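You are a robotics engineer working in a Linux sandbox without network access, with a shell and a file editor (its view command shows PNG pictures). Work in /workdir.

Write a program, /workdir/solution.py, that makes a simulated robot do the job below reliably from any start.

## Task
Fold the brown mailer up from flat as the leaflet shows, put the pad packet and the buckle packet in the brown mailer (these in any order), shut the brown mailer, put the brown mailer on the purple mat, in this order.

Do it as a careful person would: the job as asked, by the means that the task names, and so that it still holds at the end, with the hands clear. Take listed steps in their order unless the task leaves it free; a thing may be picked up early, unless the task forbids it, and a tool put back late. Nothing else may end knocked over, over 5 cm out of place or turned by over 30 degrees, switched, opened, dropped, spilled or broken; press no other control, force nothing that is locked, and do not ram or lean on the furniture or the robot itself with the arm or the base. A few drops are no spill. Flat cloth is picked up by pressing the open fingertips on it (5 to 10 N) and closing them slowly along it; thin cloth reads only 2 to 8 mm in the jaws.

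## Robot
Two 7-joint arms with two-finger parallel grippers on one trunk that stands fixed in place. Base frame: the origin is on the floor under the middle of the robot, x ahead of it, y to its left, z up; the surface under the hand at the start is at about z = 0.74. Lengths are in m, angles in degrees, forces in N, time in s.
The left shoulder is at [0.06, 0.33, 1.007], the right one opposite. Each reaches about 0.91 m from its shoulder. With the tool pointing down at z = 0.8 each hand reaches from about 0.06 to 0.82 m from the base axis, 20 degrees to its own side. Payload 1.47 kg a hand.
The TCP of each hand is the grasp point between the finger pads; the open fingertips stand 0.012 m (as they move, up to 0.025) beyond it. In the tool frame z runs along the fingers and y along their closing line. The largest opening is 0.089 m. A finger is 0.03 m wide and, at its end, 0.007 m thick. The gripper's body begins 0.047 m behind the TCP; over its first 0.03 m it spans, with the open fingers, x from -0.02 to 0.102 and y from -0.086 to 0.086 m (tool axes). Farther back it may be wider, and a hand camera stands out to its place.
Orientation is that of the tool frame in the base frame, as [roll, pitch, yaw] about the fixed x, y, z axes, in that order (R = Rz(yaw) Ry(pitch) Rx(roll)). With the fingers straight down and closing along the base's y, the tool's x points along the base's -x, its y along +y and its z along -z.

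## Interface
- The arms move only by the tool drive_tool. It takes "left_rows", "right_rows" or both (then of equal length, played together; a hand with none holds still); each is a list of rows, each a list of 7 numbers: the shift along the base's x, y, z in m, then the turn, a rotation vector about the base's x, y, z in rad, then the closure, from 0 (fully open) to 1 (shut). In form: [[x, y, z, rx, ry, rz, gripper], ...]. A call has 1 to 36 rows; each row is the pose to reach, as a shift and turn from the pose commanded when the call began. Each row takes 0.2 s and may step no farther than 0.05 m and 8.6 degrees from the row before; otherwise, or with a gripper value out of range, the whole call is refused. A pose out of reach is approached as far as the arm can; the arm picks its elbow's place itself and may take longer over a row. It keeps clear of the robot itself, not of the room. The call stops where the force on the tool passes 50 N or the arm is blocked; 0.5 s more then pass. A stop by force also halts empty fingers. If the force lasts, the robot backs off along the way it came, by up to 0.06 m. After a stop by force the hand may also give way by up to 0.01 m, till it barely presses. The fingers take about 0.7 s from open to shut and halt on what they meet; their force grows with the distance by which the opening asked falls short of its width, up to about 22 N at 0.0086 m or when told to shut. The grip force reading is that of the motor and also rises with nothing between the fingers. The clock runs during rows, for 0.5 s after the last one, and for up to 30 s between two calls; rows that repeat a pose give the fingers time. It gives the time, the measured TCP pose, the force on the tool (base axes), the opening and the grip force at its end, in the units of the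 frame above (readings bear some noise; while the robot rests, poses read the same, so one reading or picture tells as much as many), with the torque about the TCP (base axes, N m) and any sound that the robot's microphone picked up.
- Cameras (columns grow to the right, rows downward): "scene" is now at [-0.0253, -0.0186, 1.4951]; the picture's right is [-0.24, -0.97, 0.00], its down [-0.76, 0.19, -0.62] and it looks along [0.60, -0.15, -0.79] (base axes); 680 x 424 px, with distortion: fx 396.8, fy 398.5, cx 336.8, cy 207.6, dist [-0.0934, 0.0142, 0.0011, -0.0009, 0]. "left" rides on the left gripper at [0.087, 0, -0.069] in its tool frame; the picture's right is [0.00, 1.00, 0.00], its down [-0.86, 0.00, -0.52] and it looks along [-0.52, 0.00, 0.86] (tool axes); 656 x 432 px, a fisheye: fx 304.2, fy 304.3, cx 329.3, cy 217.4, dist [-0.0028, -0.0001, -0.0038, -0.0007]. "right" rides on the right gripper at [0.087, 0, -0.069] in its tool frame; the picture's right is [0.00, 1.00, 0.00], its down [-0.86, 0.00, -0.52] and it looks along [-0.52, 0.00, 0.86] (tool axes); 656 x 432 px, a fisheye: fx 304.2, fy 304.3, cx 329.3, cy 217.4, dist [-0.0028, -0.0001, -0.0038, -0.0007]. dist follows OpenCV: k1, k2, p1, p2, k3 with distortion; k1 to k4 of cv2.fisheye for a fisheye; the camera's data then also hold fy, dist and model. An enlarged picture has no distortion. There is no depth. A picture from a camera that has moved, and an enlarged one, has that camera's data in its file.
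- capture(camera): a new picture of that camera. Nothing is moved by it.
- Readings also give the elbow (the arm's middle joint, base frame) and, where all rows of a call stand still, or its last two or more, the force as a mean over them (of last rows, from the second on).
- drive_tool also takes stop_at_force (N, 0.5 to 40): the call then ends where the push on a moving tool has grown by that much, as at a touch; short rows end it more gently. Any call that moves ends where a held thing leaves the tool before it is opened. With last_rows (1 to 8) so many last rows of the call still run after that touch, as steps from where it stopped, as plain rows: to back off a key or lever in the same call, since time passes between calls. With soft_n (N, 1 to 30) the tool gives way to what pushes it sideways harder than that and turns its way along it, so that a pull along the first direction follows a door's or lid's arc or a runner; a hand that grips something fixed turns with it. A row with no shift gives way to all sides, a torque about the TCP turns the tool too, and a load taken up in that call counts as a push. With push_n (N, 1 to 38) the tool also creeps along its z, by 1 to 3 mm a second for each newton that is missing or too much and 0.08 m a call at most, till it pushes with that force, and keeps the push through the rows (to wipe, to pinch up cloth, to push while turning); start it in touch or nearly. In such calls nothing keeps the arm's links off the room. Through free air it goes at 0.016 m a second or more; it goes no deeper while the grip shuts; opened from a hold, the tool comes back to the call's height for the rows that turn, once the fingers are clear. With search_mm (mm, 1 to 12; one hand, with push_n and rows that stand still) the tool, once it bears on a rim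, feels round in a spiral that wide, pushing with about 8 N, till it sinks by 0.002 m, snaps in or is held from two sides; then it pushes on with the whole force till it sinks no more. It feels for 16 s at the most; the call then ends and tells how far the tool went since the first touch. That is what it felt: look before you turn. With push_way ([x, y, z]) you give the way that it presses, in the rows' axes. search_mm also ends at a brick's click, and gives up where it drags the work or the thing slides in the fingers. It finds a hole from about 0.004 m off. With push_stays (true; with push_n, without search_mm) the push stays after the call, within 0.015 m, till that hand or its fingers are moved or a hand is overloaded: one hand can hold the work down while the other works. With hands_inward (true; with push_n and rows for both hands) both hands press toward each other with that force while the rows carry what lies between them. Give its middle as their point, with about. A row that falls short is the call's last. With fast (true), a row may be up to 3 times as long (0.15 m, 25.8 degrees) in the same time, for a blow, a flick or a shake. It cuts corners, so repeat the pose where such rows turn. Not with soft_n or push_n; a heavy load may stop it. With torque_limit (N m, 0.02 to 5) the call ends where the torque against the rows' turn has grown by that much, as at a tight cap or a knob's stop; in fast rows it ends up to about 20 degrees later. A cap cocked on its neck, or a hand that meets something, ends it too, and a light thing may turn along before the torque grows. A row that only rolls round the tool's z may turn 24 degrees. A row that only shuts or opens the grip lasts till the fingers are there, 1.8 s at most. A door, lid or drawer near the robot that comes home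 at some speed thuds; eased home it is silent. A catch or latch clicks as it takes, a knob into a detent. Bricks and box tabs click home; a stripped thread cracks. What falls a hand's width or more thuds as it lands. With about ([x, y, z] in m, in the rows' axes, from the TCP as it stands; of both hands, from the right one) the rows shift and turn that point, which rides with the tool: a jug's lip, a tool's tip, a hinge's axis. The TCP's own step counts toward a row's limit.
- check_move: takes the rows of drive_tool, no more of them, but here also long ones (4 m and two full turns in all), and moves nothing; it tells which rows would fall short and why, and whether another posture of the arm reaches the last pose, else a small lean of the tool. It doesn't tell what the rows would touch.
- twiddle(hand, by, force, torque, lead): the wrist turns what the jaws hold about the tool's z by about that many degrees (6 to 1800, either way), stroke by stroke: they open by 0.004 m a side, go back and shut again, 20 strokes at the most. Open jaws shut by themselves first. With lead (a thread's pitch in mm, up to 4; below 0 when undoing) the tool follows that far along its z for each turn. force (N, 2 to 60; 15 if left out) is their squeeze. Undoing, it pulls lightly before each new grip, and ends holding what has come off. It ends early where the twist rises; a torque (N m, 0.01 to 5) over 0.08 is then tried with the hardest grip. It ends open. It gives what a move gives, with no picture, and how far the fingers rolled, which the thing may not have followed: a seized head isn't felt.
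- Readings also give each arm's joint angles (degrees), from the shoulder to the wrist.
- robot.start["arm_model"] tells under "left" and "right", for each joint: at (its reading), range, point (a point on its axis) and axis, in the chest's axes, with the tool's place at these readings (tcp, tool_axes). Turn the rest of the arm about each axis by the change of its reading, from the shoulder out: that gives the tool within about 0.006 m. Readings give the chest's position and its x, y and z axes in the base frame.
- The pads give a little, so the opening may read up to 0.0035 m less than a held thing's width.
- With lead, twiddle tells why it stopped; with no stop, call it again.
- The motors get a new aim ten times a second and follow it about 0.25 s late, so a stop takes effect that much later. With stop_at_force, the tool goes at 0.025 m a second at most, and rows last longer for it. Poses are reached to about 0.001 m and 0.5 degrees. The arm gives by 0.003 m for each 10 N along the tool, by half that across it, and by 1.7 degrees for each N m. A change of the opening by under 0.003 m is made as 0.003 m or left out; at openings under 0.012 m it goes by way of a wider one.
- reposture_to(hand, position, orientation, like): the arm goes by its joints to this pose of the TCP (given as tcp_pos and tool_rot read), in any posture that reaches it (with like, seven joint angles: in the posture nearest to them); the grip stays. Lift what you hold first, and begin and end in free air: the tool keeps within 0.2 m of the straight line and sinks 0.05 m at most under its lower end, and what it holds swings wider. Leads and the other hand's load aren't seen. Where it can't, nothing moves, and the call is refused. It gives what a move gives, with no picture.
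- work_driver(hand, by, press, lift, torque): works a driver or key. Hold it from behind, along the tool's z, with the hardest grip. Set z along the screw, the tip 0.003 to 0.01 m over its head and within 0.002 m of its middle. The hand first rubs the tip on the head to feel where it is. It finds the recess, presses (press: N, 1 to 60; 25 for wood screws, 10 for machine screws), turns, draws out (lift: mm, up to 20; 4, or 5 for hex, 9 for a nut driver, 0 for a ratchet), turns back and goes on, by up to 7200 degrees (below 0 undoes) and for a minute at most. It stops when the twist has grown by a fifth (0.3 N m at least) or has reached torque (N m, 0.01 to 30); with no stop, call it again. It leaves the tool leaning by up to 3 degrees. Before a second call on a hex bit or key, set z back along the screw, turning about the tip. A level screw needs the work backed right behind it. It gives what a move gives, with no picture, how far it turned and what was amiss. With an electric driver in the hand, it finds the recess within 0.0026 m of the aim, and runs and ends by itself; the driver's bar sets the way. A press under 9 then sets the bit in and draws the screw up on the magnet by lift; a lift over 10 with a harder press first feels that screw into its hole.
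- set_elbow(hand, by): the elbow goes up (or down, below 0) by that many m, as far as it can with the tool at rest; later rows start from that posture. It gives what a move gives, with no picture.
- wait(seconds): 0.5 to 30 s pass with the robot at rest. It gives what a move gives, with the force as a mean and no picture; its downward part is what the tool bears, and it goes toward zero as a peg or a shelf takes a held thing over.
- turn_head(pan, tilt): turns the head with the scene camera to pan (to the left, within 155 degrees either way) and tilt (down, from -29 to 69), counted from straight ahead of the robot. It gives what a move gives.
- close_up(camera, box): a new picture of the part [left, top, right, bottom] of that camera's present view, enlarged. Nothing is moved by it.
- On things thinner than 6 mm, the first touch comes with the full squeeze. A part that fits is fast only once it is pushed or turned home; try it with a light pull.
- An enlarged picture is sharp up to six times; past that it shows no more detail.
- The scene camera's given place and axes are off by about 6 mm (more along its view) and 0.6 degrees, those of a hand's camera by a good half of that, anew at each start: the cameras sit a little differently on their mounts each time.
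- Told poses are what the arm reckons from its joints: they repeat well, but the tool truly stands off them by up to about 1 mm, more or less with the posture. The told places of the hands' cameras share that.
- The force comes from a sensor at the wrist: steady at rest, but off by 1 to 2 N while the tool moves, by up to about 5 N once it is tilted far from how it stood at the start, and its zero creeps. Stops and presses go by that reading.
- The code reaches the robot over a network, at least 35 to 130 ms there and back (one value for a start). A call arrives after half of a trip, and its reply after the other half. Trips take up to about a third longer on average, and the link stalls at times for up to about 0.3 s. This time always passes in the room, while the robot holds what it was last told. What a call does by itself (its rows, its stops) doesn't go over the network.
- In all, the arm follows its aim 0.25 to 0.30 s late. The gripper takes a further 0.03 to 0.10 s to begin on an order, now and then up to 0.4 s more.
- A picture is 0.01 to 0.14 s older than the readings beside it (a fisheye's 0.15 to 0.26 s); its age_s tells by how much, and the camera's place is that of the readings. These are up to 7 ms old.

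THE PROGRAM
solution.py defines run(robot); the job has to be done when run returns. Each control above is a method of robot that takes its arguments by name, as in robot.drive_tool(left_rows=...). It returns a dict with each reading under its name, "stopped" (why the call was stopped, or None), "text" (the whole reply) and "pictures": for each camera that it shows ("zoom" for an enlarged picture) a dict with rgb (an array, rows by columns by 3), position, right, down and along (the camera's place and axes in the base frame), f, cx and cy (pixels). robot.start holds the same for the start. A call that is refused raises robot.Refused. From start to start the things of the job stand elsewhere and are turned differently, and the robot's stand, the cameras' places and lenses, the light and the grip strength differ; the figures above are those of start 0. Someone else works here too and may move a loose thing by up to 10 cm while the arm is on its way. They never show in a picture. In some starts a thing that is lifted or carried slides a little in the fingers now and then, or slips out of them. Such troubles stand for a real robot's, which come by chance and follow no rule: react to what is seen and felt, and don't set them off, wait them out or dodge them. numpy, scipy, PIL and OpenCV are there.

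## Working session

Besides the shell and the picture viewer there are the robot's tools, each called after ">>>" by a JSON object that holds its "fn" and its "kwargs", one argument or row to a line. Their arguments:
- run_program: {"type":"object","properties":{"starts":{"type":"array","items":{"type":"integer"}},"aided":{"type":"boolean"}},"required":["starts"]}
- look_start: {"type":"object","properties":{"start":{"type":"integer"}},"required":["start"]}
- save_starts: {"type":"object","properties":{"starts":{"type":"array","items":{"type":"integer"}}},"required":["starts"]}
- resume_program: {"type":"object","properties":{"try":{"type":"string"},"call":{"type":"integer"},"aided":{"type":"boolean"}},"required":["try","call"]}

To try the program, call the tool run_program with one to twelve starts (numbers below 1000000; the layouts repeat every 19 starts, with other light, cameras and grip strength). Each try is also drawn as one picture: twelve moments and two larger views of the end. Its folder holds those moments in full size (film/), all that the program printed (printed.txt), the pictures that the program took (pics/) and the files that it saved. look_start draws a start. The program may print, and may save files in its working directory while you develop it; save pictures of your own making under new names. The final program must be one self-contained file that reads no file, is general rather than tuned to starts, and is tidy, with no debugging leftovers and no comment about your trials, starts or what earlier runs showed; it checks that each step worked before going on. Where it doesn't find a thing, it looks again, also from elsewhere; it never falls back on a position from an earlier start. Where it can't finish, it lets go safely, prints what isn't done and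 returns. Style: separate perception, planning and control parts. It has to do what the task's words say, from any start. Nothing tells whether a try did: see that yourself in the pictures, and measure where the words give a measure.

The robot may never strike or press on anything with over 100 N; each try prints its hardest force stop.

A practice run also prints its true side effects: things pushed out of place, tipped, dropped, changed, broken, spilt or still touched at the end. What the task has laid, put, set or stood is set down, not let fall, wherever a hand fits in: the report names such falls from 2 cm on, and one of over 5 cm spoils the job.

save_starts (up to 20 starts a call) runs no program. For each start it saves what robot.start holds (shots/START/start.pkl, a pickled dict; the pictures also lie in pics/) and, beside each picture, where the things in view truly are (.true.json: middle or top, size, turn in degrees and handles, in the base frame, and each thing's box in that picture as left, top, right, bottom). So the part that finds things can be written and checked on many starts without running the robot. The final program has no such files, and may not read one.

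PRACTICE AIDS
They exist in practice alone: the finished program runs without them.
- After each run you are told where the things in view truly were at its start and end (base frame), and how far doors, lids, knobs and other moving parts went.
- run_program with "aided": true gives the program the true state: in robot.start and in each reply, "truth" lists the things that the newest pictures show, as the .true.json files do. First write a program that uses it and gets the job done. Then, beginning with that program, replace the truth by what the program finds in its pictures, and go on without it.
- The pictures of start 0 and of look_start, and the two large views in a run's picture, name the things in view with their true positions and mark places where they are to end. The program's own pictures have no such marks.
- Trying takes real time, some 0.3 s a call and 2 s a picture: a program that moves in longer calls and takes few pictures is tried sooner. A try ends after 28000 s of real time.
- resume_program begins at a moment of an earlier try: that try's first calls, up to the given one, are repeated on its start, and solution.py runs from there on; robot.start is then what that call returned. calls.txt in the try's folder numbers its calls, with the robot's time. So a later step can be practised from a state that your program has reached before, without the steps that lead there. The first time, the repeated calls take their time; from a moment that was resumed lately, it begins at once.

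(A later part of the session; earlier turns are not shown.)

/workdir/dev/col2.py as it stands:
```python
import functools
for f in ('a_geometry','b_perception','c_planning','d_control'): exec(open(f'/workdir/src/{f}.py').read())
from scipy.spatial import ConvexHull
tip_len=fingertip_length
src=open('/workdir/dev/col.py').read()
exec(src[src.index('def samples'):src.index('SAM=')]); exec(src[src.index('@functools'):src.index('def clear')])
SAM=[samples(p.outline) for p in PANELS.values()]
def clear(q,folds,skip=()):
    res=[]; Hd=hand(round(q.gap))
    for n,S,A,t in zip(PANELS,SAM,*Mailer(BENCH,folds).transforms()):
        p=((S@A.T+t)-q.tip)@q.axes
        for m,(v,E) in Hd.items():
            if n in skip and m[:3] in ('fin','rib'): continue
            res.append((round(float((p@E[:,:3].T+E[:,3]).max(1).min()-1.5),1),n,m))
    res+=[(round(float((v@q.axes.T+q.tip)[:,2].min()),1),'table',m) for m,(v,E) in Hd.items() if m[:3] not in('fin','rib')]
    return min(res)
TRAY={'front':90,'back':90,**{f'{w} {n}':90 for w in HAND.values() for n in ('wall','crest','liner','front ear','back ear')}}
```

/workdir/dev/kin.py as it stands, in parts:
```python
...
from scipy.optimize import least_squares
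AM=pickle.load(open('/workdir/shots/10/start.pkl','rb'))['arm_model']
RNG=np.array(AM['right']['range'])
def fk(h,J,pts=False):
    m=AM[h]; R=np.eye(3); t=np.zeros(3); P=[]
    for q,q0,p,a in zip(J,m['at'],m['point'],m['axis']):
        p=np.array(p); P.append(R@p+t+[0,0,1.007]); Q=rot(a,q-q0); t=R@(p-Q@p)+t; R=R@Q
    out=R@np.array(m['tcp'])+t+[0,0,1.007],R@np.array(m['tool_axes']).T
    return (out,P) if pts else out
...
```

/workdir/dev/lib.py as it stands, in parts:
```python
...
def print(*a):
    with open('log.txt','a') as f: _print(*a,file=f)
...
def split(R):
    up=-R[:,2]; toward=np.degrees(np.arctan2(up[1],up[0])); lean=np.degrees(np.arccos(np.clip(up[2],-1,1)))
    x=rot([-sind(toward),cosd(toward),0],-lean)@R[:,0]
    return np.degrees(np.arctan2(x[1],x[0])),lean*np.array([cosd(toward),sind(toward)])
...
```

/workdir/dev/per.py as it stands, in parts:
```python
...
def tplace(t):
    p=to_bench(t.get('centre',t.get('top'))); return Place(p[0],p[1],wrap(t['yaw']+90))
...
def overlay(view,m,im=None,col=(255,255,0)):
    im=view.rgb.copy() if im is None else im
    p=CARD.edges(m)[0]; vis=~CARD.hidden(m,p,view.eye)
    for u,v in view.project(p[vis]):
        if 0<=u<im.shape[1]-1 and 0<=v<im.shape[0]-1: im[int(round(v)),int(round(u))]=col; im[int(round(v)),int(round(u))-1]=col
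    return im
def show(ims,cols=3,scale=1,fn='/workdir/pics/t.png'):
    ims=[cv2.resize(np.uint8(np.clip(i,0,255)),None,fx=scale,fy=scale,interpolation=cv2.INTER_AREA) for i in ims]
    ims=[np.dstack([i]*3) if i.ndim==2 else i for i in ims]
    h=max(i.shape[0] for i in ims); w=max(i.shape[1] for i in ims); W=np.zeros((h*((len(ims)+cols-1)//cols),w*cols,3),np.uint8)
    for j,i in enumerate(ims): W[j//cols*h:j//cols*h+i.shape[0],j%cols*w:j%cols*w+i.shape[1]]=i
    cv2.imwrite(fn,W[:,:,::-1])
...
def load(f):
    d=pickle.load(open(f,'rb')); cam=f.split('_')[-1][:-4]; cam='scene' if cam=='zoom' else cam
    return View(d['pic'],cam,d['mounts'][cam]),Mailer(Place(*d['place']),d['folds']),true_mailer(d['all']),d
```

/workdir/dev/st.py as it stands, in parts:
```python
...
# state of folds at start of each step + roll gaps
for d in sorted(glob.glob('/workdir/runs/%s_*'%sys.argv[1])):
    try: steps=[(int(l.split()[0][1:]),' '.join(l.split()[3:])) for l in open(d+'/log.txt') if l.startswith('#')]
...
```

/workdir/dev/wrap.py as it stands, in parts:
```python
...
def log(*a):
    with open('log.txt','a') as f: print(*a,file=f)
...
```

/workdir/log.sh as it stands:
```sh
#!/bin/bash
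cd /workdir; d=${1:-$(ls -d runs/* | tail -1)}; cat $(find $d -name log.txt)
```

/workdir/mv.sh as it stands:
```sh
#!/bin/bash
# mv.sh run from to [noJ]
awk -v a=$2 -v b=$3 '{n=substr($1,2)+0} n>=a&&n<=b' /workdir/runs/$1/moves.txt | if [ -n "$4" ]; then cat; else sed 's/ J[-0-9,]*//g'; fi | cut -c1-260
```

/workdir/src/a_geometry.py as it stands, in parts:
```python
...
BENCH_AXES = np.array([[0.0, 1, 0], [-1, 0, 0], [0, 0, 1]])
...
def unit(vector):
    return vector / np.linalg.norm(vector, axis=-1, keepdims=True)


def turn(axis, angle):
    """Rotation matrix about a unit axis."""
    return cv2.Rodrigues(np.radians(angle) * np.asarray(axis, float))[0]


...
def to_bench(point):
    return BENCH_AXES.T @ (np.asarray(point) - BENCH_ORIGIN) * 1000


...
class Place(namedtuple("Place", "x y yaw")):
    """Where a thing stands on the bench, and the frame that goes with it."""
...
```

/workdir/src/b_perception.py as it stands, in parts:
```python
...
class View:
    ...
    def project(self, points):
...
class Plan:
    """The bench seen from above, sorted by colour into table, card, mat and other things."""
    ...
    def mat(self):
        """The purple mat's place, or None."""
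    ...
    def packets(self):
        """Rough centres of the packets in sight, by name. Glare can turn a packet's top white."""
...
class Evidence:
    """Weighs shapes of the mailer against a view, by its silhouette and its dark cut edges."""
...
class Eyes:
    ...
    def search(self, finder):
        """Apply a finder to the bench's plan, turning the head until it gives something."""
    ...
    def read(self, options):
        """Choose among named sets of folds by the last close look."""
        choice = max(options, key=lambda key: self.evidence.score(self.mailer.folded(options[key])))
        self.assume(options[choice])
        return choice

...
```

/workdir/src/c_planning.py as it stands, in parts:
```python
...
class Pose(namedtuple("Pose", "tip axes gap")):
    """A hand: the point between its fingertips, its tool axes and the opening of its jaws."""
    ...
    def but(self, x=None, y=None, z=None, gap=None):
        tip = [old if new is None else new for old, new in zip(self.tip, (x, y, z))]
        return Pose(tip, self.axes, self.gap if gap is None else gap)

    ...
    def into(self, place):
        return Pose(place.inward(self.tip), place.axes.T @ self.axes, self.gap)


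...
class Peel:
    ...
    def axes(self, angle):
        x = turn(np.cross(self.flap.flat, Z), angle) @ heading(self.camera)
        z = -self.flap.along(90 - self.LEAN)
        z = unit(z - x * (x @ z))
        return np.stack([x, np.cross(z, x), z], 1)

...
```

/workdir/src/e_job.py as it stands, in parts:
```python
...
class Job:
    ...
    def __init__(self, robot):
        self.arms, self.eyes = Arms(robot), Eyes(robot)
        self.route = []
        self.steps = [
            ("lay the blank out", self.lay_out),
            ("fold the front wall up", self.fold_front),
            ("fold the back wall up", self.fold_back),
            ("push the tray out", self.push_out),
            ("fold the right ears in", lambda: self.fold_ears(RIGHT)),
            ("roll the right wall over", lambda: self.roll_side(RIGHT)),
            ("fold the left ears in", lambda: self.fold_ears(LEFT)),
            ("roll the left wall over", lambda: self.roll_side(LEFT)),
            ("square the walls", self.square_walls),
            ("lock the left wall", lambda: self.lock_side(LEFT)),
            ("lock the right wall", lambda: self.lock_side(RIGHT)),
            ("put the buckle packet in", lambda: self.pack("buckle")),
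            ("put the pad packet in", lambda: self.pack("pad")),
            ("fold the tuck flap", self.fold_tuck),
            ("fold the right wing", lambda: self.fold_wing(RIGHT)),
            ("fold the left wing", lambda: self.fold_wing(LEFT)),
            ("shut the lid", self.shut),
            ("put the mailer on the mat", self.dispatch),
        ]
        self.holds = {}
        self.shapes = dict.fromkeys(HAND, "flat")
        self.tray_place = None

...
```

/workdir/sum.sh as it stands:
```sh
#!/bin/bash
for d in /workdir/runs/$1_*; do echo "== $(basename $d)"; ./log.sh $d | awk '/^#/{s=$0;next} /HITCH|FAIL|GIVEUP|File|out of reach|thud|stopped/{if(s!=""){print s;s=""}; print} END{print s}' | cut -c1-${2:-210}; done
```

```bash
cd /workdir; ./sum.sh 068 200; grep -h " lid " runs/068*/log.txt | grep -v shut
```

```text
== 068_start38
#0 t=0 real=0 lay the blank out
  #10 HITCH the pad packet is not where it was
#317 t=693 real=1773 shut the lid
  #338 HITCH the lid is not shut
  #356 HITCH the lid is not shut
  #374 HITCH the lid is not shut
GIVEUP the lid is not shut

== 068_start42
#0 t=0 real=0 lay the blank out
  #42 HITCH the blank does not slide
  #72 HITCH the blank does not slide
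  #102 HITCH the blank does not slide
GIVEUP the blank does not slide

== 068_start43
#63 t=136 real=359 fold the back wall up
  #83 HITCH the pad lost the flap's edge
#248 t=517 real=1225 put the buckle packet in
  #252 HITCH it found no way there; nothing moved
  #259 HITCH the buckle packet is not where it was
  #267 HITCH the buckle packet is not where it was
GIVEUP the buckle packet is not where it was

== 068_start44
#296 t=613 real=1390 shut the lid
  #317 HITCH the lid is not shut
#349 t=718 real=1708 END
== 068_start45
#52 t=123 real=326 fold the back wall up
  #69 HITCH the pad lost the flap's edge
  #91 HITCH the pad lost the flap's edge
#329 t=684 real=1690 fold the left wing
  #334 TRACK FAIL 0.421 err 39.3,-27.1,-8.9
  #337 HITCH the mailer is not where it was
#372 t=772 real=1932 put the mailer on the mat
  #394 HITCH the mat is not in sight
  #394 HITCH it found no way there; nothing moved
File "solution.py", line 1922, in dispatch | File "solution.py", line 1472, in find | <run_path>.Hitch: the mat is not in sight |  | During handling of the above exception, another exception occurred:

== 068_start49
#0 t=0 real=0 lay the blank out
  #7 HITCH it found no way there; nothing moved
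#245 t=501 real=1097 put the pad packet in
  #257 ['pack'] ['stopped in row 13 (left hand): the held thing left the tool; the commanded pose is now the measured one']
  #257 HITCH the load slipped from the fingers
#357 t=741 real=1750 END
== 068_start50
#312 t=674 real=1590 END
== 068_start56
#0 t=0 real=0 lay the blank out
  #31 ['drag', 'lay_out'] ['stopped in row 5 (left hand): the force on the tool passed its limit at 50 N (the readings are from after the stop); the commanded pose is now the measured one']
  #31 HITCH stopped in row 5 (left hand): the force on the tool passed its limit at 50 N (the readings are from after the stop); the commanded pose is now the measured one
  #43 HITCH the pad packet is not where it was
  #50 HITCH the pad packet is not where it was
#355 t=796 real=1901 shut the lid
  #376 HITCH the lid is not shut
  #394 HITCH the lid is not shut
  #412 HITCH the lid is not shut
GIVEUP the lid is not shut

  #337 lid (54, 88) 91.3
  #355 lid (54, 88) 91.5
  #373 lid (54, 88) 91.5
  #316 lid (60, 40) 91.3
  #334 lid (87, 88) 91.5
  #371 lid (87, 88) 91.3
  #342 lid (87, 88) 91.3
  #297 lid (87, 88) 91.3
  #375 lid (54, 88) 91.3
  #393 lid (54, 88) 91.5
  #411 lid (54, 88) 91.5
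```

```bash
cd /workdir && ./log.sh runs/068_start42 | head -14 | cut -c1-120; ./mv.sh 068_start42 16 42 | grep drag | cut -c1-200 | head -8; echo; ./log.sh runs/068_start43 | tail -16 | cut -c1-120;  ./mv.sh 068_start43 248 260 J; echo; ./log.sh runs/068_start38 | head -9| cut -c1-120; ./mv.sh 068_start38 5 12;  echo; ./log.sh runs/068_start56 | awk '{n=substr($1,2)+0} n>=25&&n<=60'| cut -c1-120; ./mv.sh 068_start56 26 44 | cut -c1-220
```

```text
#0 t=0 real=0 lay the blank out
  #5 find 89.6,540.1,43.9 err -13.7,14.8,0.1
  #7 packet pad scene 0.71 err -12.0,13.4,0.0
  #10 packet pad left 0.76 err 0.4,1.5,-1.0
  #19 find 89.3,540.2,43.9 err -14.1,14.9,0.1
  #26 find -13.9,462.6,1.2 err -13.3,14.0,0.1
  #30 find -14.4,462.0,1.1 err -13.4,13.8,-0.0
  #34 find -14.4,462.2,1.3 err -13.4,14.0,-0.3
  #38 find -14.4,461.9,1.1 err -13.4,14.1,-0.0
  #42 find -13.7,462.0,1.0 err -12.9,14.2,-0.1
  #42 HITCH the blank does not slide
  #49 find -14.1,462.3,1.1 err -13.4,14.3,0.0
  #52 find -13.9,462.4,1.2 err -13.1,14.5,0.1
  #56 find -14.2,462.7,1.3 err -13.4,14.1,-0.5
#17 repose<drag l -90.0,493.5,99.3 g55.3 F-0.1,-0.4,0.3 | 
#18 repose<drag r 269.9,598.0,99.4 g88.8 F-0.2,0.1,-0.3 | 
#20 drag<lay_out l -90.3,492.6,29.2 g0.0 F0.0,-0.3,0.2 r 269.4,597.5,28.7 g0.0 F0.0,0.1,0.1 | 
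#21 drag<lay_out l -92.8,471.5,-0.3 g0.0 F1.3,1.2,3.1 r 211.0,576.6,0.0 g0.0 F1.9,0.9,3.1 |  box 65.1,514.1,45.0
#22 drag<lay_out l -145.7,474.7,-0.1 g0.0 F0.3,-2.8,4.8 r 174.9,504.2,0.0 g0.0 F0.3,2.1,3.1 |  box 14.0,481.4,32.0
#23 drag<lay_out l -158.3,545.6,-0.2 g0.0 F-1.3,-2.3,4.1 r 140.9,413.3,-0.2 g0.0 F2.7,1.6,4.0 |  box -8.8,469.8,2.9
#24 drag<lay_out l -167.3,532.7,26.3 g0.0 F0.0,-0.4,0.0 r 167.8,351.4,25.7 g0.0 F0.3,0.2,-0.4 |  box -0.6,448.6,1.1
#25 drag<lay_out l -167.3,532.5,29.1 g0.0 F-0.2,-0.3,-0.1 r 167.9,351.5,28.9 g0.0 F0.2,0.2,-0.4 | 

  #237 read rolled {'RW': 90, 'RC': 81, 'RL': 98}
  #238 track 0.029 err -1.4,-0.2,0.1
  #248 read rolled {'RW': 90, 'RC': 94, 'RL': 85}
#248 t=517 real=1225 put the buckle packet in
  #250 track 0.026 err -1.7,-0.4,0.2
  #252 packet buckle scene 0.21 err 889.6,-132.4,-62.0
  #252 HITCH it found no way there; nothing moved
  #254 track 0.025 err -1.4,-0.2,0.1
  #256 packet buckle scene 0.24 err 717.7,92.7,68.0
  #259 packet buckle left 0.49 err 706.0,112.9,35.0
  #259 HITCH the buckle packet is not where it was
  #262 track 0.025 err -1.4,-0.1,0.1
  #264 packet buckle scene 0.22 err 698.4,80.1,36.0
  #267 packet buckle left 0.45 err 708.8,106.1,49.0
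  #267 HITCH the buckle packet is not where it was
GIVEUP the buckle packet is not where it was
#249 repose<_wait_at l -429.4,-107.8,249.5 g0.0 F0.5,0.0,-0.2 J-31,-34,9,140,6,74,-144 | 
#253 repose<_wait_at r 429.6,349.9,249.9 g0.0 F0.2,0.2,-0.5 J-30,-34,9,140,5,74,-144 | 
#257 repose<pick l 403.1,513.3,99.9 g0.0 F0.3,-0.3,0.1 J37,82,68,41,-83,46,24 | 
#258 pick<pack l 402.8,513.5,44.9 g66.0 F0.4,-0.3,-0.5 J41,88,66,35,-82,42,22 | 
#260 retreat<withdraw l 356.5,483.9,116.2 g77.9 F0.7,0.3,0.1 J22,73,67,68,-87,44,38 | 

#0 t=0 real=0 lay the blank out
  #5 find 94.7,709.2,-178.1 err 8.7,12.2,-0.2
  #7 packet pad scene 0.74 err 8.8,8.7,0.0
  #10 packet pad left 0.46 err 4.7,-23.8,1.0
  #10 HITCH the pad packet is not where it was
  #14 packet pad scene 0.81 err 9.1,8.3,0.0
  #17 packet pad left 0.88 err 3.4,0.2,0.0
  #26 packet buckle scene 0.80 err 9.5,7.9,-1.0
  #29 packet buckle left 0.73 err -1.1,3.0,-1.0
#8 repose<pick l -113.2,527.2,95.4 g88.7 F0.2,-0.4,0.3 | 
#9 pick l -113.1,526.9,40.1 g73.6 F0.0,-0.6,0.0 |  pad -102.0,575.0,18.0 z8 t0
#11 retreat<withdraw l -93.0,530.9,128.5 g85.7 F0.0,-0.2,-0.1 | 
#12 repose<_wait_at l -430.5,350.1,249.5 g85.7 F-0.4,-0.4,0.0 | 

  #26 find -32.7,576.9,-92.8 err -2.1,17.2,0.1
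  #31 ['drag', 'lay_out'] ['stopped in row 5 (left hand): the force on the tool passed its limit at 50 N (the readings a
  #31 HITCH stopped in row 5 (left hand): the force on the tool passed its limit at 50 N (the readings are from after th
  #38 find -31.3,523.2,-42.2 err -3.3,19.2,-0.2
  #40 packet pad scene 0.59 err -56.5,97.7,14.0
  #43 packet pad left 0.52 err -32.6,92.7,-81.0
  #43 HITCH the pad packet is not where it was
  #47 packet pad scene 0.58 err -56.4,97.5,14.0
  #50 packet pad left 0.52 err -32.7,95.0,-77.0
  #50 HITCH the pad packet is not where it was
  #58 packet pad scene 0.84 err -6.8,22.1,1.0
#27 drag<lay_out l -113.4,751.1,32.0 g0.0 F-0.1,-0.2,-0.1 r 47.6,403.2,28.5 g0.0 F0.3,-0.1,0.0 | 
#28 drag<lay_out l -103.6,700.4,18.2 g0.0 F1.9,6.0,19.0 r 14.3,386.9,-0.9 g0.0 F0.3,-0.1,0.1 |  box -43.9,548.0,-91.1 pad -116.0,724.0,-104.0 z10 t2
#29 drag<lay_out l -162.1,624.7,16.8 g0.0 F3.1,8.5,21.6 r 72.6,395.3,1.6 g0.0 F-0.7,-3.4,7.8 |  box -40.8,509.6,-71.9 pad -175.0,651.0,-97.0 z9 t1
#30 drag<lay_out l -192.5,535.3,16.6 g0.0 F-1.1,10.2,26.6 r 119.3,459.4,1.6 g0.0 F1.3,-3.5,7.5 |  box -26.0,502.8,-44.2 pad -214.0,563.0,-78.0 z9 t2
#31 drag<lay_out l -192.4,527.4,16.9 g0.0 F0.0,-0.6,0.9 r 121.7,464.4,1.9 g0.0 F0.3,0.3,0.8 |  box -25.2,502.0,-41.8 pad -215.0,555.0,-76.0 z8 t0
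#32 retreat<withdraw l -193.6,524.7,106.3 g24.8 F0.0,-0.1,-0.5 |  pad -218.0,553.0,-76.0 z8 t0
#33 repose<_wait_at l -430.2,349.7,249.9 g24.8 F0.0,-0.5,-0.3 | 
#34 retreat<withdraw r 120.7,463.5,90.8 g24.8 F0.2,0.0,0.1 |  box -27.9,504.2,-41.8
#35 repose<_wait_at r 430.0,350.2,249.9 g24.8 F0.1,0.1,-0.1 | 
#41 repose<pick l -275.0,650.9,95.4 g24.8 F0.0,-0.4,-0.1 | 
#42 pick l -275.5,651.0,40.1 g73.6 F0.1,-0.5,-0.2 | 
#44 retreat<withdraw l -284.7,668.2,127.5 g85.7 F0.3,-0.4,0.1 | 
```

```bash
cd /workdir && ./log.sh runs/068_start56 | head -8 | cut -c1-120; ./mv.sh 068_start56 1 26 | grep -E "pad|buc" | cut -c1-220; grep -E "pad |buc " runs/068_start43/moves.txt | sed 's/.*|//' | tail -4; ./log.sh runs/068_start49 | head -7 | cut -c1-120; ls runs/068_start43/*.pkl | tail -14 | xargs -n1 basename | tr '\n' ' '; ls runs/068_start56/0[0-5]*.pkl | xargs -n1 basename | tr '\n' ' '; cat dev/per.py | cut -c1-220
```

```text
#0 t=0 real=0 lay the blank out
  #5 find 85.8,624.7,-133.9 err -1.2,18.9,-0.1
  #7 packet buckle scene 0.90 err -5.3,20.9,0.0
  #10 packet buckle left 0.62 err 4.0,0.8,2.0
  #19 find 85.7,624.8,-133.9 err -1.1,19.0,-0.0
  #26 find -32.7,576.9,-92.8 err -2.1,17.2,0.1
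  #31 ['drag', 'lay_out'] ['stopped in row 5 (left hand): the force on the tool passed its limit at 50 N (the readings a
  #31 HITCH stopped in row 5 (left hand): the force on the tool passed its limit at 50 N (the readings are from after th
#1 repose<_wait_at l -430.0,349.5,250.4 g88.7 F0.0,0.0,0.0 |  box 87.0,605.9,-133.8 pad -100.0,736.0,-106.0 z8 t0 buc -179.0,585.0,-62.0 z8 t0 pur 450.0,570.0,0.0 z2 tNone
#13 pick l -175.3,586.4,30.5 g39.6 F0.2,-0.1,0.1 |  buc -176.0,588.0,-60.0 z35 t0
#14 park l -267.4,634.8,30.1 g39.6 F0.7,-0.4,0.1 |  buc -268.0,636.0,-60.0 z35 t0
#24 drag<lay_out l -104.4,359.5,0.0 g0.0 F-2.1,0.8,3.8 r 0.8,671.4,2.6 g0.0 F1.7,0.2,5.9 |  box -42.1,537.7,-90.7 pad -112.0,738.0,-104.0 z8 t0
  box 46.9,467.3,-46.2 pad -221.0,531.0,-81.0 z8 t0 buc -162.0,381.0,1.0 z8 t0 pur 400.0,520.0,0.0 z2 tNone
  buc -291.0,455.0,0.0 z34 t0
  box -29.8,468.8,-32.8 pad -249.0,503.0,-90.0 z8 t0 buc -294.0,448.0,-6.0 z8 t0
  box -11.2,464.2,-5.1 pad -270.0,458.0,-126.0 z8 t0 buc -315.0,420.0,-36.0 z8 t0
#0 t=0 real=0 lay the blank out
  #5 find 41.7,519.9,-28.9 err 6.2,-0.4,-0.9
  #7 packet buckle scene 0.90 err 5.1,4.8,-2.0
  #7 HITCH it found no way there; nothing moved
  #9 packet buckle scene 0.89 err 4.8,5.0,-2.0
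  #12 packet buckle left 0.75 err -0.2,-1.2,0.0
  #21 find 42.0,519.9,-29.0 err 6.8,0.1,-0.9
237_zoom.pkl 238_zoom.pkl 248_zoom.pkl 250_zoom.pkl 251_scene.pkl 252_zoom.pkl 254_zoom.pkl 255_scene.pkl 256_zoom.pkl 259_left.pkl 262_zoom.pkl 263_scene.pkl 264_zoom.pkl 267_left.pkl 004_scene.pkl 005_scene.pkl 006_scene.pkl 007_zoom.pkl 010_left.pkl 019_scene.pkl 026_scene.pkl 037_scene.pkl 038_scene.pkl 039_scene.pkl 040_zoom.pkl 043_left.pkl 046_scene.pkl 047_zoom.pkl 050_left.pkl 053_scene.pkl 055_scene.pkl 057_scene.pkl 058_zoom.pkl import pickle,json,glob,time,sys
for f in ('a_geometry','b_perception'): exec(open(f'/workdir/src/{f}.py').read())
np.set_printoptions(precision=1,suppress=True,linewidth=200)
def tplace(t):
    p=to_bench(t.get('centre',t.get('top'))); return Place(p[0],p[1],wrap(t['yaw']+90))
def pd(a,b,per=360): return 'None' if a is None else '(%.1f %.1f %.1f)'%(a.x-b.x,a.y-b.y,wrap(a.yaw-b.yaw,per))
def overlay(view,m,im=None,col=(255,255,0)):
    im=view.rgb.copy() if im is None else im
    p=CARD.edges(m)[0]; vis=~CARD.hidden(m,p,view.eye)
    for u,v in view.project(p[vis]):
        if 0<=u<im.shape[1]-1 and 0<=v<im.shape[0]-1: im[int(round(v)),int(round(u))]=col; im[int(round(v)),int(round(u))-1]=col
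    return im
def show(ims,cols=3,scale=1,fn='/workdir/pics/t.png'):
    ims=[cv2.resize(np.uint8(np.clip(i,0,255)),None,fx=scale,fy=scale,interpolation=cv2.INTER_AREA) for i in ims]
    ims=[np.dstack([i]*3) if i.ndim==2 else i for i in ims]
    h=max(i.shape[0] for i in ims); w=max(i.shape[1] for i in ims); W=np.zeros((h*((len(ims)+cols-1)//cols),w*cols,3),np.uint8)
    for j,i in enumerate(ims): W[j//cols*h:j//cols*h+i.shape[0],j%cols*w:j%cols*w+i.shape[1]]=i
    cv2.imwrite(fn,W[:,:,::-1])
def shot(k):
    s=pickle.load(open(f'/workdir/shots/{k}/start.pkl','rb')); T={}
    for f in glob.glob(f'/workdir/shots/{k}/pics/*.true.json'): T.update({t['name']:t for t in json.load(open(f))['things']})
    return s,T
_w=open('/workdir/dev/wrap.py').read(); exec(_w[_w.index('TN={'):_w.index('class Spy')])
def load(f):
    d=pickle.load(open(f,'rb')); cam=f.split('_')[-1][:-4]; cam='scene' if cam=='zoom' else cam
    return View(d['pic'],cam,d['mounts'][cam]),Mailer(Place(*d['place']),d['folds']),true_mailer(d['all']),d
```

```bash
cd /workdir && python3 - <<'EOF'
exec(open('dev/per.py').read())
ims=[]
for f in ('068_start43/251_scene','068_start56/005_scene','068_start56/039_scene','068_start45/391_scene'):
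    try: v,m,t,d=load('runs/%s.pkl'%f)
    except Exception as e: print(e); continue
    P=Plan(v); pk=P.packets(); print(f,pk,P.mat(),[(n,tplace(d['all'][n+' packet'])[:2]) for n in ('pad','buckle')])
    im=v.rgb.copy()
    for n,c in pk.items(): cv2.circle(im,tuple(int(a) for a in v.project(c)),14,(0,0,255) if n=='pad' else (0,255,0),1)
    ims.append(im)
show(ims,2)
EOF
./mv.sh 068_start43 1 40 | grep -E "pad|buc|drag" | cut -c1-220
```

```text
068_start43/251_scene {'pad': array([-295.3,  438.9,    0. ]), 'buckle': array([576.6, 316.6,   0. ])} Place(x=400.0, y=525.0, yaw=0.0) [('pad', (np.float64(-270.0), np.float64(458.0))), ('buckle', (np.float64(-315.0), np.float64(420.0)))]
068_start56/005_scene {'pad': array([-111.8,  769.7,    0. ]), 'buckle': array([-187. ,  613.7,    0. ])} Place(x=457.0, y=587.0, yaw=0.0) [('pad', (np.float64(-100.0), np.float64(736.0))), ('buckle', (np.float64(-179.0), np.float64(585.0)))]
068_start56/039_scene {'pad': array([-260.6,  629.2,    0. ])} Place(x=456.0, y=587.0, yaw=0.0) [('pad', (np.float64(-219.0), np.float64(553.0))), ('buckle', (np.float64(-269.0), np.float64(636.0)))]
[Errno 2] No such file or directory: 'runs/068_start45/391_scene.pkl'
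#1 repose<_wait_at l -430.2,349.3,250.1 g88.7 F0.2,0.0,0.2 |  box 46.9,467.3,-46.2 pad -221.0,531.0,-81.0 z8 t0 buc -162.0,381.0,1.0 z8 t0 pur 400.0,520.0,0.0 z2 tNone
#14 park l -288.9,455.1,30.2 g39.4 F0.1,-0.2,-0.1 |  buc -291.0,455.0,0.0 z34 t0
#17 repose<drag l -137.3,540.1,99.0 g47.6 F0.5,-0.7,0.4 | 
#18 repose<drag r 219.4,423.9,99.2 g88.7 F-0.1,0.2,-0.1 | 
#20 drag<lay_out l -137.2,540.2,29.4 g0.0 F-0.4,0.0,-0.6 r 220.0,423.5,29.3 g0.0 F-0.2,0.1,0.1 | 
#21 drag<lay_out l -146.3,538.1,0.4 g0.0 F1.2,-0.2,2.8 r 154.1,422.0,0.2 g0.0 F2.9,-0.4,3.5 |  box 8.0,478.6,-47.0
#22 drag<lay_out l -195.0,487.1,0.3 g0.0 F-2.0,1.7,3.8 r 124.7,452.9,0.2 g0.0 F-0.1,-2.2,3.2 |  box -29.8,468.8,-32.8 pad -249.0,503.0,-90.0 z8 t0 buc -294.0,448.0,-6.0 z8 t0
#23 drag<lay_out l -165.2,400.0,0.3 g0.0 F-0.9,1.4,3.6 r 139.0,520.7,0.0 g0.0 F0.6,-2.0,4.3 |  box -11.2,464.2,-5.1 pad -270.0,458.0,-126.0 z8 t0 buc -315.0,420.0,-36.0 z8 t0
#24 drag<lay_out l -167.5,368.9,29.6 g0.0 F0.4,-0.7,0.3 r 168.0,550.7,29.7 g0.0 F0.1,0.2,-0.5 |  box -0.6,462.6,-0.5
```

View /workdir/pics/t.png

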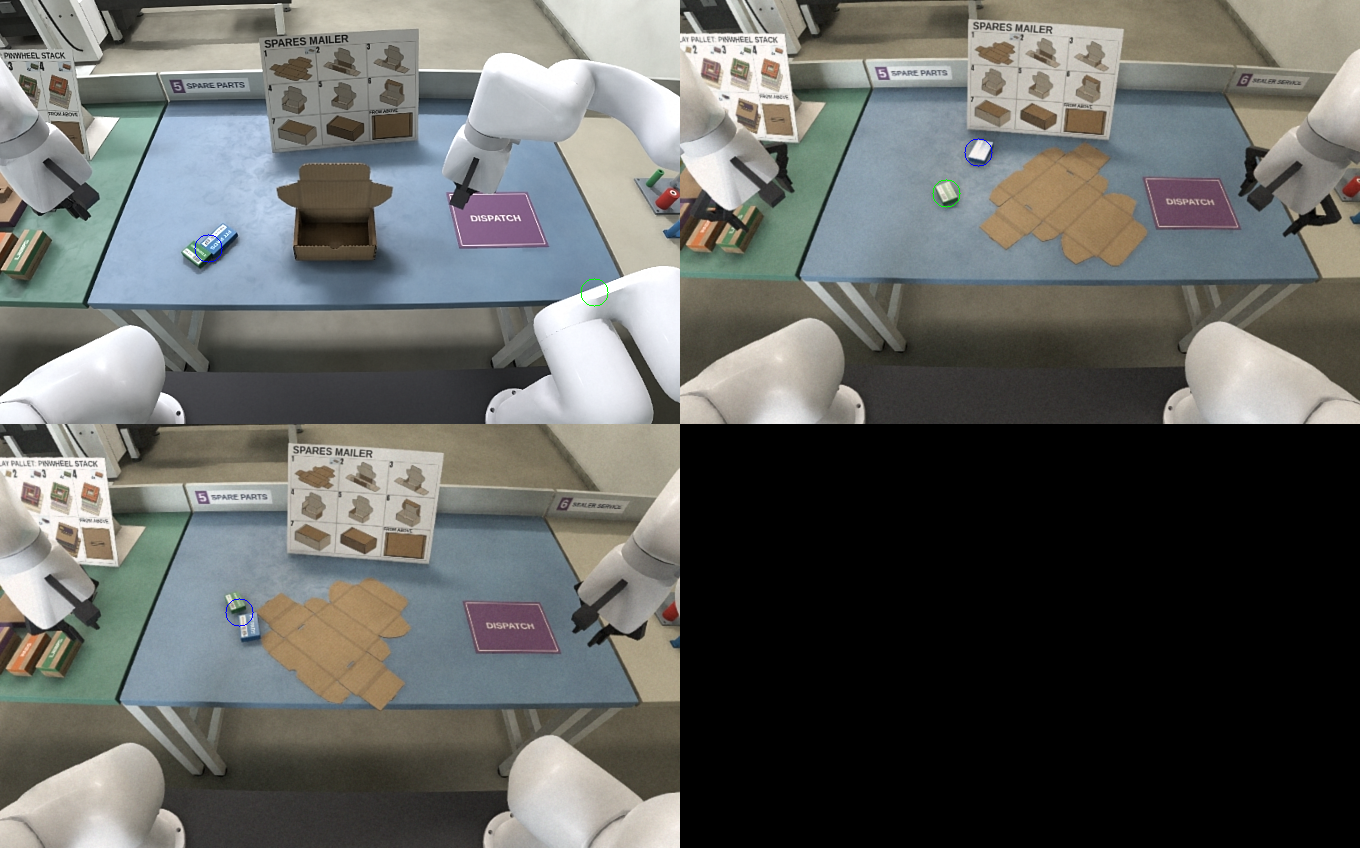

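```bash
cd /workdir && ./mv.sh 068_start45 327 335 J | cut -c1-200; ./mv.sh 068_start49 254 262 | cut -c1-200; ./mv.sh 068_start49 1 11 J| cut -c1-120; python3 - <<'EOF'
exec(open('dev/per.py').read())
ims=[]
for f in ('068_start43/005_scene',sorted(glob.glob('runs/068_start45/38*_scene.pkl'))[0][5:-4]):
    v,m,t,d=load('runs/%s.pkl'%f)
    P=Plan(v); pk=P.packets(); print(f,pk,P.mat())
    im=v.rgb.copy()
    for n,c in pk.items(): cv2.circle(im,tuple(int(a) for a in v.project(c)),14,(0,0,255) if n=='pad' else (0,255,0),1)
    ims.append(im)
for f in ('068_start38/337_right','068_start44/316_right','068_start56/375_right','068_start50/297_right'):
    v,m,t,d=load('runs/%s.pkl'%f); E=Evidence(v,m); im=overlay(v,m); 
    im[E.card&(np.indices(E.card.shape).sum(0)%6==0)]=(255,0,0); ims.append(im)
show(ims,2,.8)
EOF
```

```text
#327 crease<fold_wing r 173.8,0.9,132.5 g0.0 F0.6,-0.4,-1.2 J-116,-23,102,145,91,89,-144 | lid=-1 RWg=89
#328 repose<_wait_at r 249.7,-20.9,169.9 g0.0 F-0.1,-0.4,0.0 J-83,53,111,132,-49,78,-98 | 
#330 let_go<hold_wall l -86.4,-49.5,105.1 g30.5 F-0.1,0.1,-0.3 J2,-11,37,151,-19,22,-124 | 
#331 let_go<hold_wall l -169.8,-64.5,120.1 g30.5 F0.2,0.1,0.2 J12,-26,20,163,-6,22,-144 | 
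#332 repose<_wait_at l -250.4,-18.3,170.8 g30.5 F0.4,0.4,-0.6 J-83,52,111,132,-49,79,-99 | 
#333 repose<hold_wall r 164.8,-46.0,115.7 g0.0 F0.3,0.1,-0.9 J9,-20,20,160,-11,20,-141 |  box -39.0,489.3,9.1 pad -59.0,491.0,102.0 z11 t0 buc 8.0,499.0,101.0 z11 t0
#335 retreat<withdraw r 164.8,-80.1,199.1 g24.9 F0.5,-0.2,-0.7 J18,-38,14,157,-4,41,-147 | 
#254 pick<pack l -342.9,530.8,30.2 g46.7 F-0.1,-0.2,-0.3 | 
#256 pack l -291.5,-21.0,30.3 g46.7 F0.2,-0.3,0.3 |  pad -293.0,437.0,-38.0 z35 t0
#257 pack l -70.2,-24.7,85.3 g36.5 F0.3,-0.1,0.1 |  pad -119.0,431.0,-91.0 z8 t0
#258 retreat<withdraw l -59.4,-45.1,172.4 g48.5 F0.1,-0.3,-0.2 | 
#259 repose<_wait_at l -250.5,-21.3,169.9 g48.5 F0.1,-0.1,0.1 | 
#260 repose<_wait_at l -428.9,-108.1,249.3 g48.5 F-0.1,-0.2,0.0 | 
#1 repose<_wait_at l -430.3,349.2,250.0 g88.7 F-0.3,-0.2,-0.2 J-31,-34,10,142,6,72,-145 |  box 35.2,519.8,-28.1 pad -342
#2 repose<_wait_at r 430.0,350.0,250.2 g88.7 F0.2,0.1,0.3 J-32,-34,10,141,6,73,-145 | 
#10 repose<pick l -242.0,424.8,95.8 g88.7 F-0.1,0.1,-0.4 J-86,33,106,147,-57,55,-70 | 
#11 pick l -242.5,425.6,40.1 g65.9 F-0.3,0.0,0.0 J-74,27,90,148,-62,45,-66 | 
068_start43/005_scene {'buckle': array([-168.4,  393.1,    0. ]), 'pad': array([398.2, 535.1,   0. ])} Place(x=394.0, y=533.0, yaw=0.0)
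068_start45/386_scene {} None
```

View /workdir/pics/t.png

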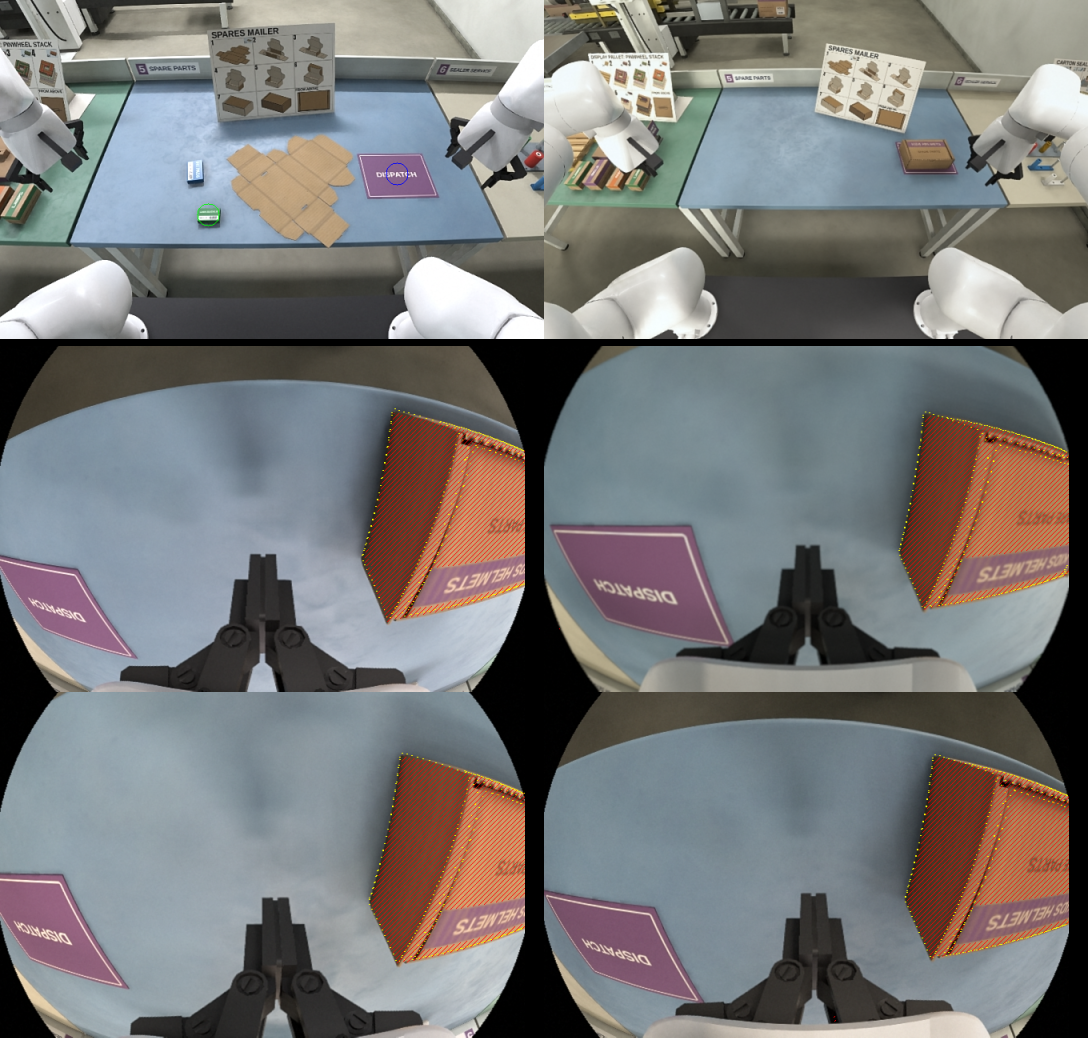

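```bash
cd /workdir && cat > dev/fk.py <<'EOF'
exec(open('/workdir/dev/col2.py').read())
import pickle,glob,collections,sys
S=pickle.load(open('/workdir/shots/0/start.pkl','rb')); AM=S['arm_model']
def fk(h,J):
    m=AM[h]; js=m['joints'] if 'joints' in m else [v for k,v in m.items() if isinstance(v,dict)]
    R=np.eye(3); t=np.zeros(3)
    for j,a in zip(js,J):
        r=turn(unit(np.array(j['axis'],float)),a-j['at']); p=np.array(j['point']); t=R@(p-r@p)+t; R=R@r
    tcp=R@np.array(m['tcp'])+t+np.array([0,0,1.007]); A=BENCH_AXES.T@R@np.array(m['tool_axes']).T
    return Pose(to_bench(tcp)+24*A[:,2],A)
if len(sys.argv)>1:
  D=collections.defaultdict(list)
  for d in sorted(glob.glob('/workdir/runs/%s_*'%sys.argv[1])):
    last={}; box=Place(0,460,0); steps=[(int(l.split()[0][1:]),' '.join(l.split()[3:])) for l in open(d+'/log.txt') if l.startswith('#')]
    for l in open(d+'/moves.txt'):
        n=int(l.split()[0][1:]); st=[w for k,w in steps if k<n][-1]; i=[w for k,w in steps].index(st)
        for h,g,j in re.findall(r' ([lr]) [-\d.,]+ g(\S+) F\S+ J([-\d,]+)',l):
            j=np.array([float(v) for v in j.split(',')]); H='left' if h=='l' else 'right'
            if 'repose' in l and h in last and i>=3:
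                P=[fk(H,last[h]+s*(j-last[h])).into(box).but(gap=min(88,20*round(float(g)/20))) for s in np.linspace(0,1,7)]
                folds={**TRAY,'lid':90,'tuck':88,'left wing':90,'right wing':90} if 'mat' in st else {**TRAY,'tuck':72*(i>13)}
                D[(st[:18],l.split()[1][7:],h)].append((round(min(clear(q,folds)[0] for q in P[1:-1])),d[-2:],n))
            last[h]=j
        b=re.search(r'box (\S+)',l)
        if b: box=Place(*map(float,b.group(1).split(',')))
  for k,v in D.items():
    if min(v)[0]<35: print(k,sorted(v)[:6])
EOF
python3 dev/fk.py 068; grep -h "repose<hold_wall" runs/068_start4[459]/moves.txt | awk '{print $3,$7}' | tr '\n' ' '
```

```text
l J10,-21,19,161,-10,20,-144 r J10,-21,21,160,-11,21,-138 l J9,-20,20,160,-11,20,-141 r J9,-20,20,160,-11,20,-141 r J-68,47,100,142,-78,55,-107 l J10,-20,20,160,-12,20,-140 r J10,-21,20,160,-10,20,-142 
```

```bash
cd /workdir && python3 - <<'EOF'
import sys; sys.argv=['x']
exec(open('dev/fk.py').read())
a=np.array([-83,53,111,132,-49,78,-98.]);b=np.array([9,-20,20,160,-11,20,-141.])
for s in np.linspace(0,1,7):
    q=fk('right',a+s*(b-a)).into(Place(0,460,0)); print(q.tip.round(),q.axes[:,2].round(2),clear(q,{**TRAY,'tuck':72,'right wing':89}))
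EOF
./mv.sh 068_start45 335 341 J | cut -c1-160; grep -h "left the tool" runs/06[578]*/log.txt | cut -c1-60
```

```text
[234. -22. 306.] [ 0. -0. -1.] (154.5, 'lid', 'fing1')
[234. -22. 306.] [ 0. -0. -1.] (154.5, 'lid', 'fing1')
[234. -22. 306.] [ 0. -0. -1.] (154.5, 'lid', 'fing1')
[234. -22. 306.] [ 0. -0. -1.] (154.5, 'lid', 'fing1')
[234. -22. 306.] [ 0. -0. -1.] (154.5, 'lid', 'fing1')
[234. -22. 306.] [ 0. -0. -1.] (154.5, 'lid', 'fing1')
[234. -22. 306.] [ 0. -0. -1.] (154.5, 'lid', 'fing1')
#335 retreat<withdraw r 164.8,-80.1,199.1 g24.9 F0.5,-0.2,-0.7 J18,-38,14,157,-4,41,-147 | 
#336 repose<_wait_at r 250.2,-21.4,170.4 g24.9 F-0.1,-0.3,0.0 J-84,53,111,132,-49,79,-98 | 
#338 repose<_wait_at l -249.6,20.9,169.9 g30.5 F0.3,0.1,-0.2 J-84,54,107,128,-51,80,-104 | 
#339 repose<_wait_at r 243.3,-60.2,169.9 g24.9 F-0.4,-0.1,0.3 J-72,48,104,125,-48,76,-96 | 
#340 repose<hold_wall r 165.2,-46.5,115.4 g24.9 F0.1,0.2,-0.2 J-68,47,100,142,-78,55,-107 | 
  #319 ['shut'] ['stopped in row 4 (left hand): the held thi
  #257 ['pack'] ['stopped in row 13 (left hand): the held th
```

```bash
cd /workdir && python3 - <<'EOF'
import pickle
m=pickle.load(open('/workdir/shots/0/start.pkl','rb'))['arm_model']['right']
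print({k:str(v)[:90] for k,v in m.items()})
EOF
```

```text
{'at': '[93.71, -41.79, -55.79, 115.19, -33.44, 91.27, -134.7]', 'range': '[[-175.0, 175.0], [-116.0, 118.0], [-175.0, 175.0], [-3.0, 181.0], [-175.0, 175.0], [-95.0', 'point': '[[0.06, -0.33, 0.0], [0.06, -0.33, 0.0], [0.0726, -0.5249, 0.2184], [0.1145, -0.5001, 0.23', 'axis': '[[0.0, 0.0, 1.0], [-0.9979, -0.0647, 0.0], [0.0431, -0.6651, 0.7456], [-0.601, 0.5789, 0.5', 'slides': '[False, False, False, False, False, False, False]', 'tcp': '[0.4384, -0.234, 0.0634]', 'tool_axes': '[[-1.0, 0.0008, 0.0004], [0.0008, 1.0, -0.0001], [-0.0004, -0.0001, -1.0]]'}
```

```bash
cd /workdir && sed -i "s/m=AM\[h\]; js=.*/m=AM[h]; js=[dict(at=a,point=p,axis=x) for a,p,x in zip(m['at'],m['point'],m['axis'])]/" dev/fk.py && python3 - <<'EOF'
import sys; sys.argv=['x']
exec(open('dev/fk.py').read())
a=np.array([-83,53,111,132,-49,78,-98.]);b=np.array([9,-20,20,160,-11,20,-141.])
for s in np.linspace(0,1,7):
    q=fk('right',a+s*(b-a)).into(Place(0,460,0)); print(q.tip.round(),q.axes[:,2].round(2),clear(q,{**TRAY,'tuck':72,'right wing':89}))
EOF
python3 dev/fk.py 068
```

```text
[244. -17. 173.] [-0.02  0.01 -1.  ] (104.3, 'right wing', 'shell')
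[192. -73.  85.] [ 0.08 -0.16 -0.98] (55.6, 'tuck', 'link1')
[ 185. -117.   26.] [ 0.18 -0.23 -0.96] (42.4, 'right wall', 'shell')
[ 199. -130.   -0.] [ 0.25 -0.19 -0.95] (25.4, 'table', 'link1')
[ 207. -112.    7.] [ 0.26 -0.06 -0.96] (33.7, 'table', 'link1')
[197. -76.  46.] [ 0.18  0.15 -0.97] (50.9, 'right wall', 'shell')
[167. -45. 113.] [ 0.    0.37 -0.93] (53.4, 'tuck', 'shell')
('fold the right ear', 'hold_down', 'l') [(17, '38', 131), (19, '44', 107), (21, '45', 136), (21, '49', 109), (24, '43', 128), (24, '50', 93)]
('put the buckle pac', '_wait_at', 'l') [(5, '43', 261), (11, '45', 276), (20, '38', 267), (25, '56', 304), (26, '44', 245), (62, '49', 244)]
('put the buckle pac', 'pick', 'l') [(18, '43', 265), (50, '43', 257), (82, '44', 234), (84, '50', 216), (88, '38', 255), (98, '56', 292)]
('put the pad packet', 'pick', 'l') [(22, '49', 264), (51, '38', 272), (90, '49', 276), (92, '50', 232), (94, '49', 249), (95, '56', 309)]
('put the pad packet', '_wait_at', 'l') [(22, '49', 273), (42, '49', 259), (49, '49', 288), (50, '50', 243), (51, '56', 321), (52, '44', 262)]
('fold the left wing', '_wait_at', 'l') [(10, '44', 285), (17, '49', 311), (19, '56', 344), (21, '45', 332), (23, '50', 266), (24, '38', 306)]
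('fold the left wing', 'hold_wall', 'r') [(17, '56', 345), (24, '49', 312), (25, '44', 286), (25, '45', 333), (26, '50', 267), (30, '38', 307)]
('shut the lid', '_wait_at', 'r') [(1, '38', 338), (1, '38', 374), (1, '44', 335), (1, '49', 343), (2, '44', 317), (3, '38', 356)]
('shut the lid', 'shut', 'l') [(31, '49', 329), (32, '38', 342), (32, '38', 360), (32, '44', 321), (32, '45', 358), (33, '44', 303)]
('shut the lid', '_wait_at', 'l') [(26, '38', 331), (34, '45', 365), (35, '38', 349), (36, '38', 367), (37, '49', 336), (37, '50', 291)]
('push the tray out', '_wait_at', 'r') [(9, '49', 107), (13, '44', 105), (15, '56', 164)]
```

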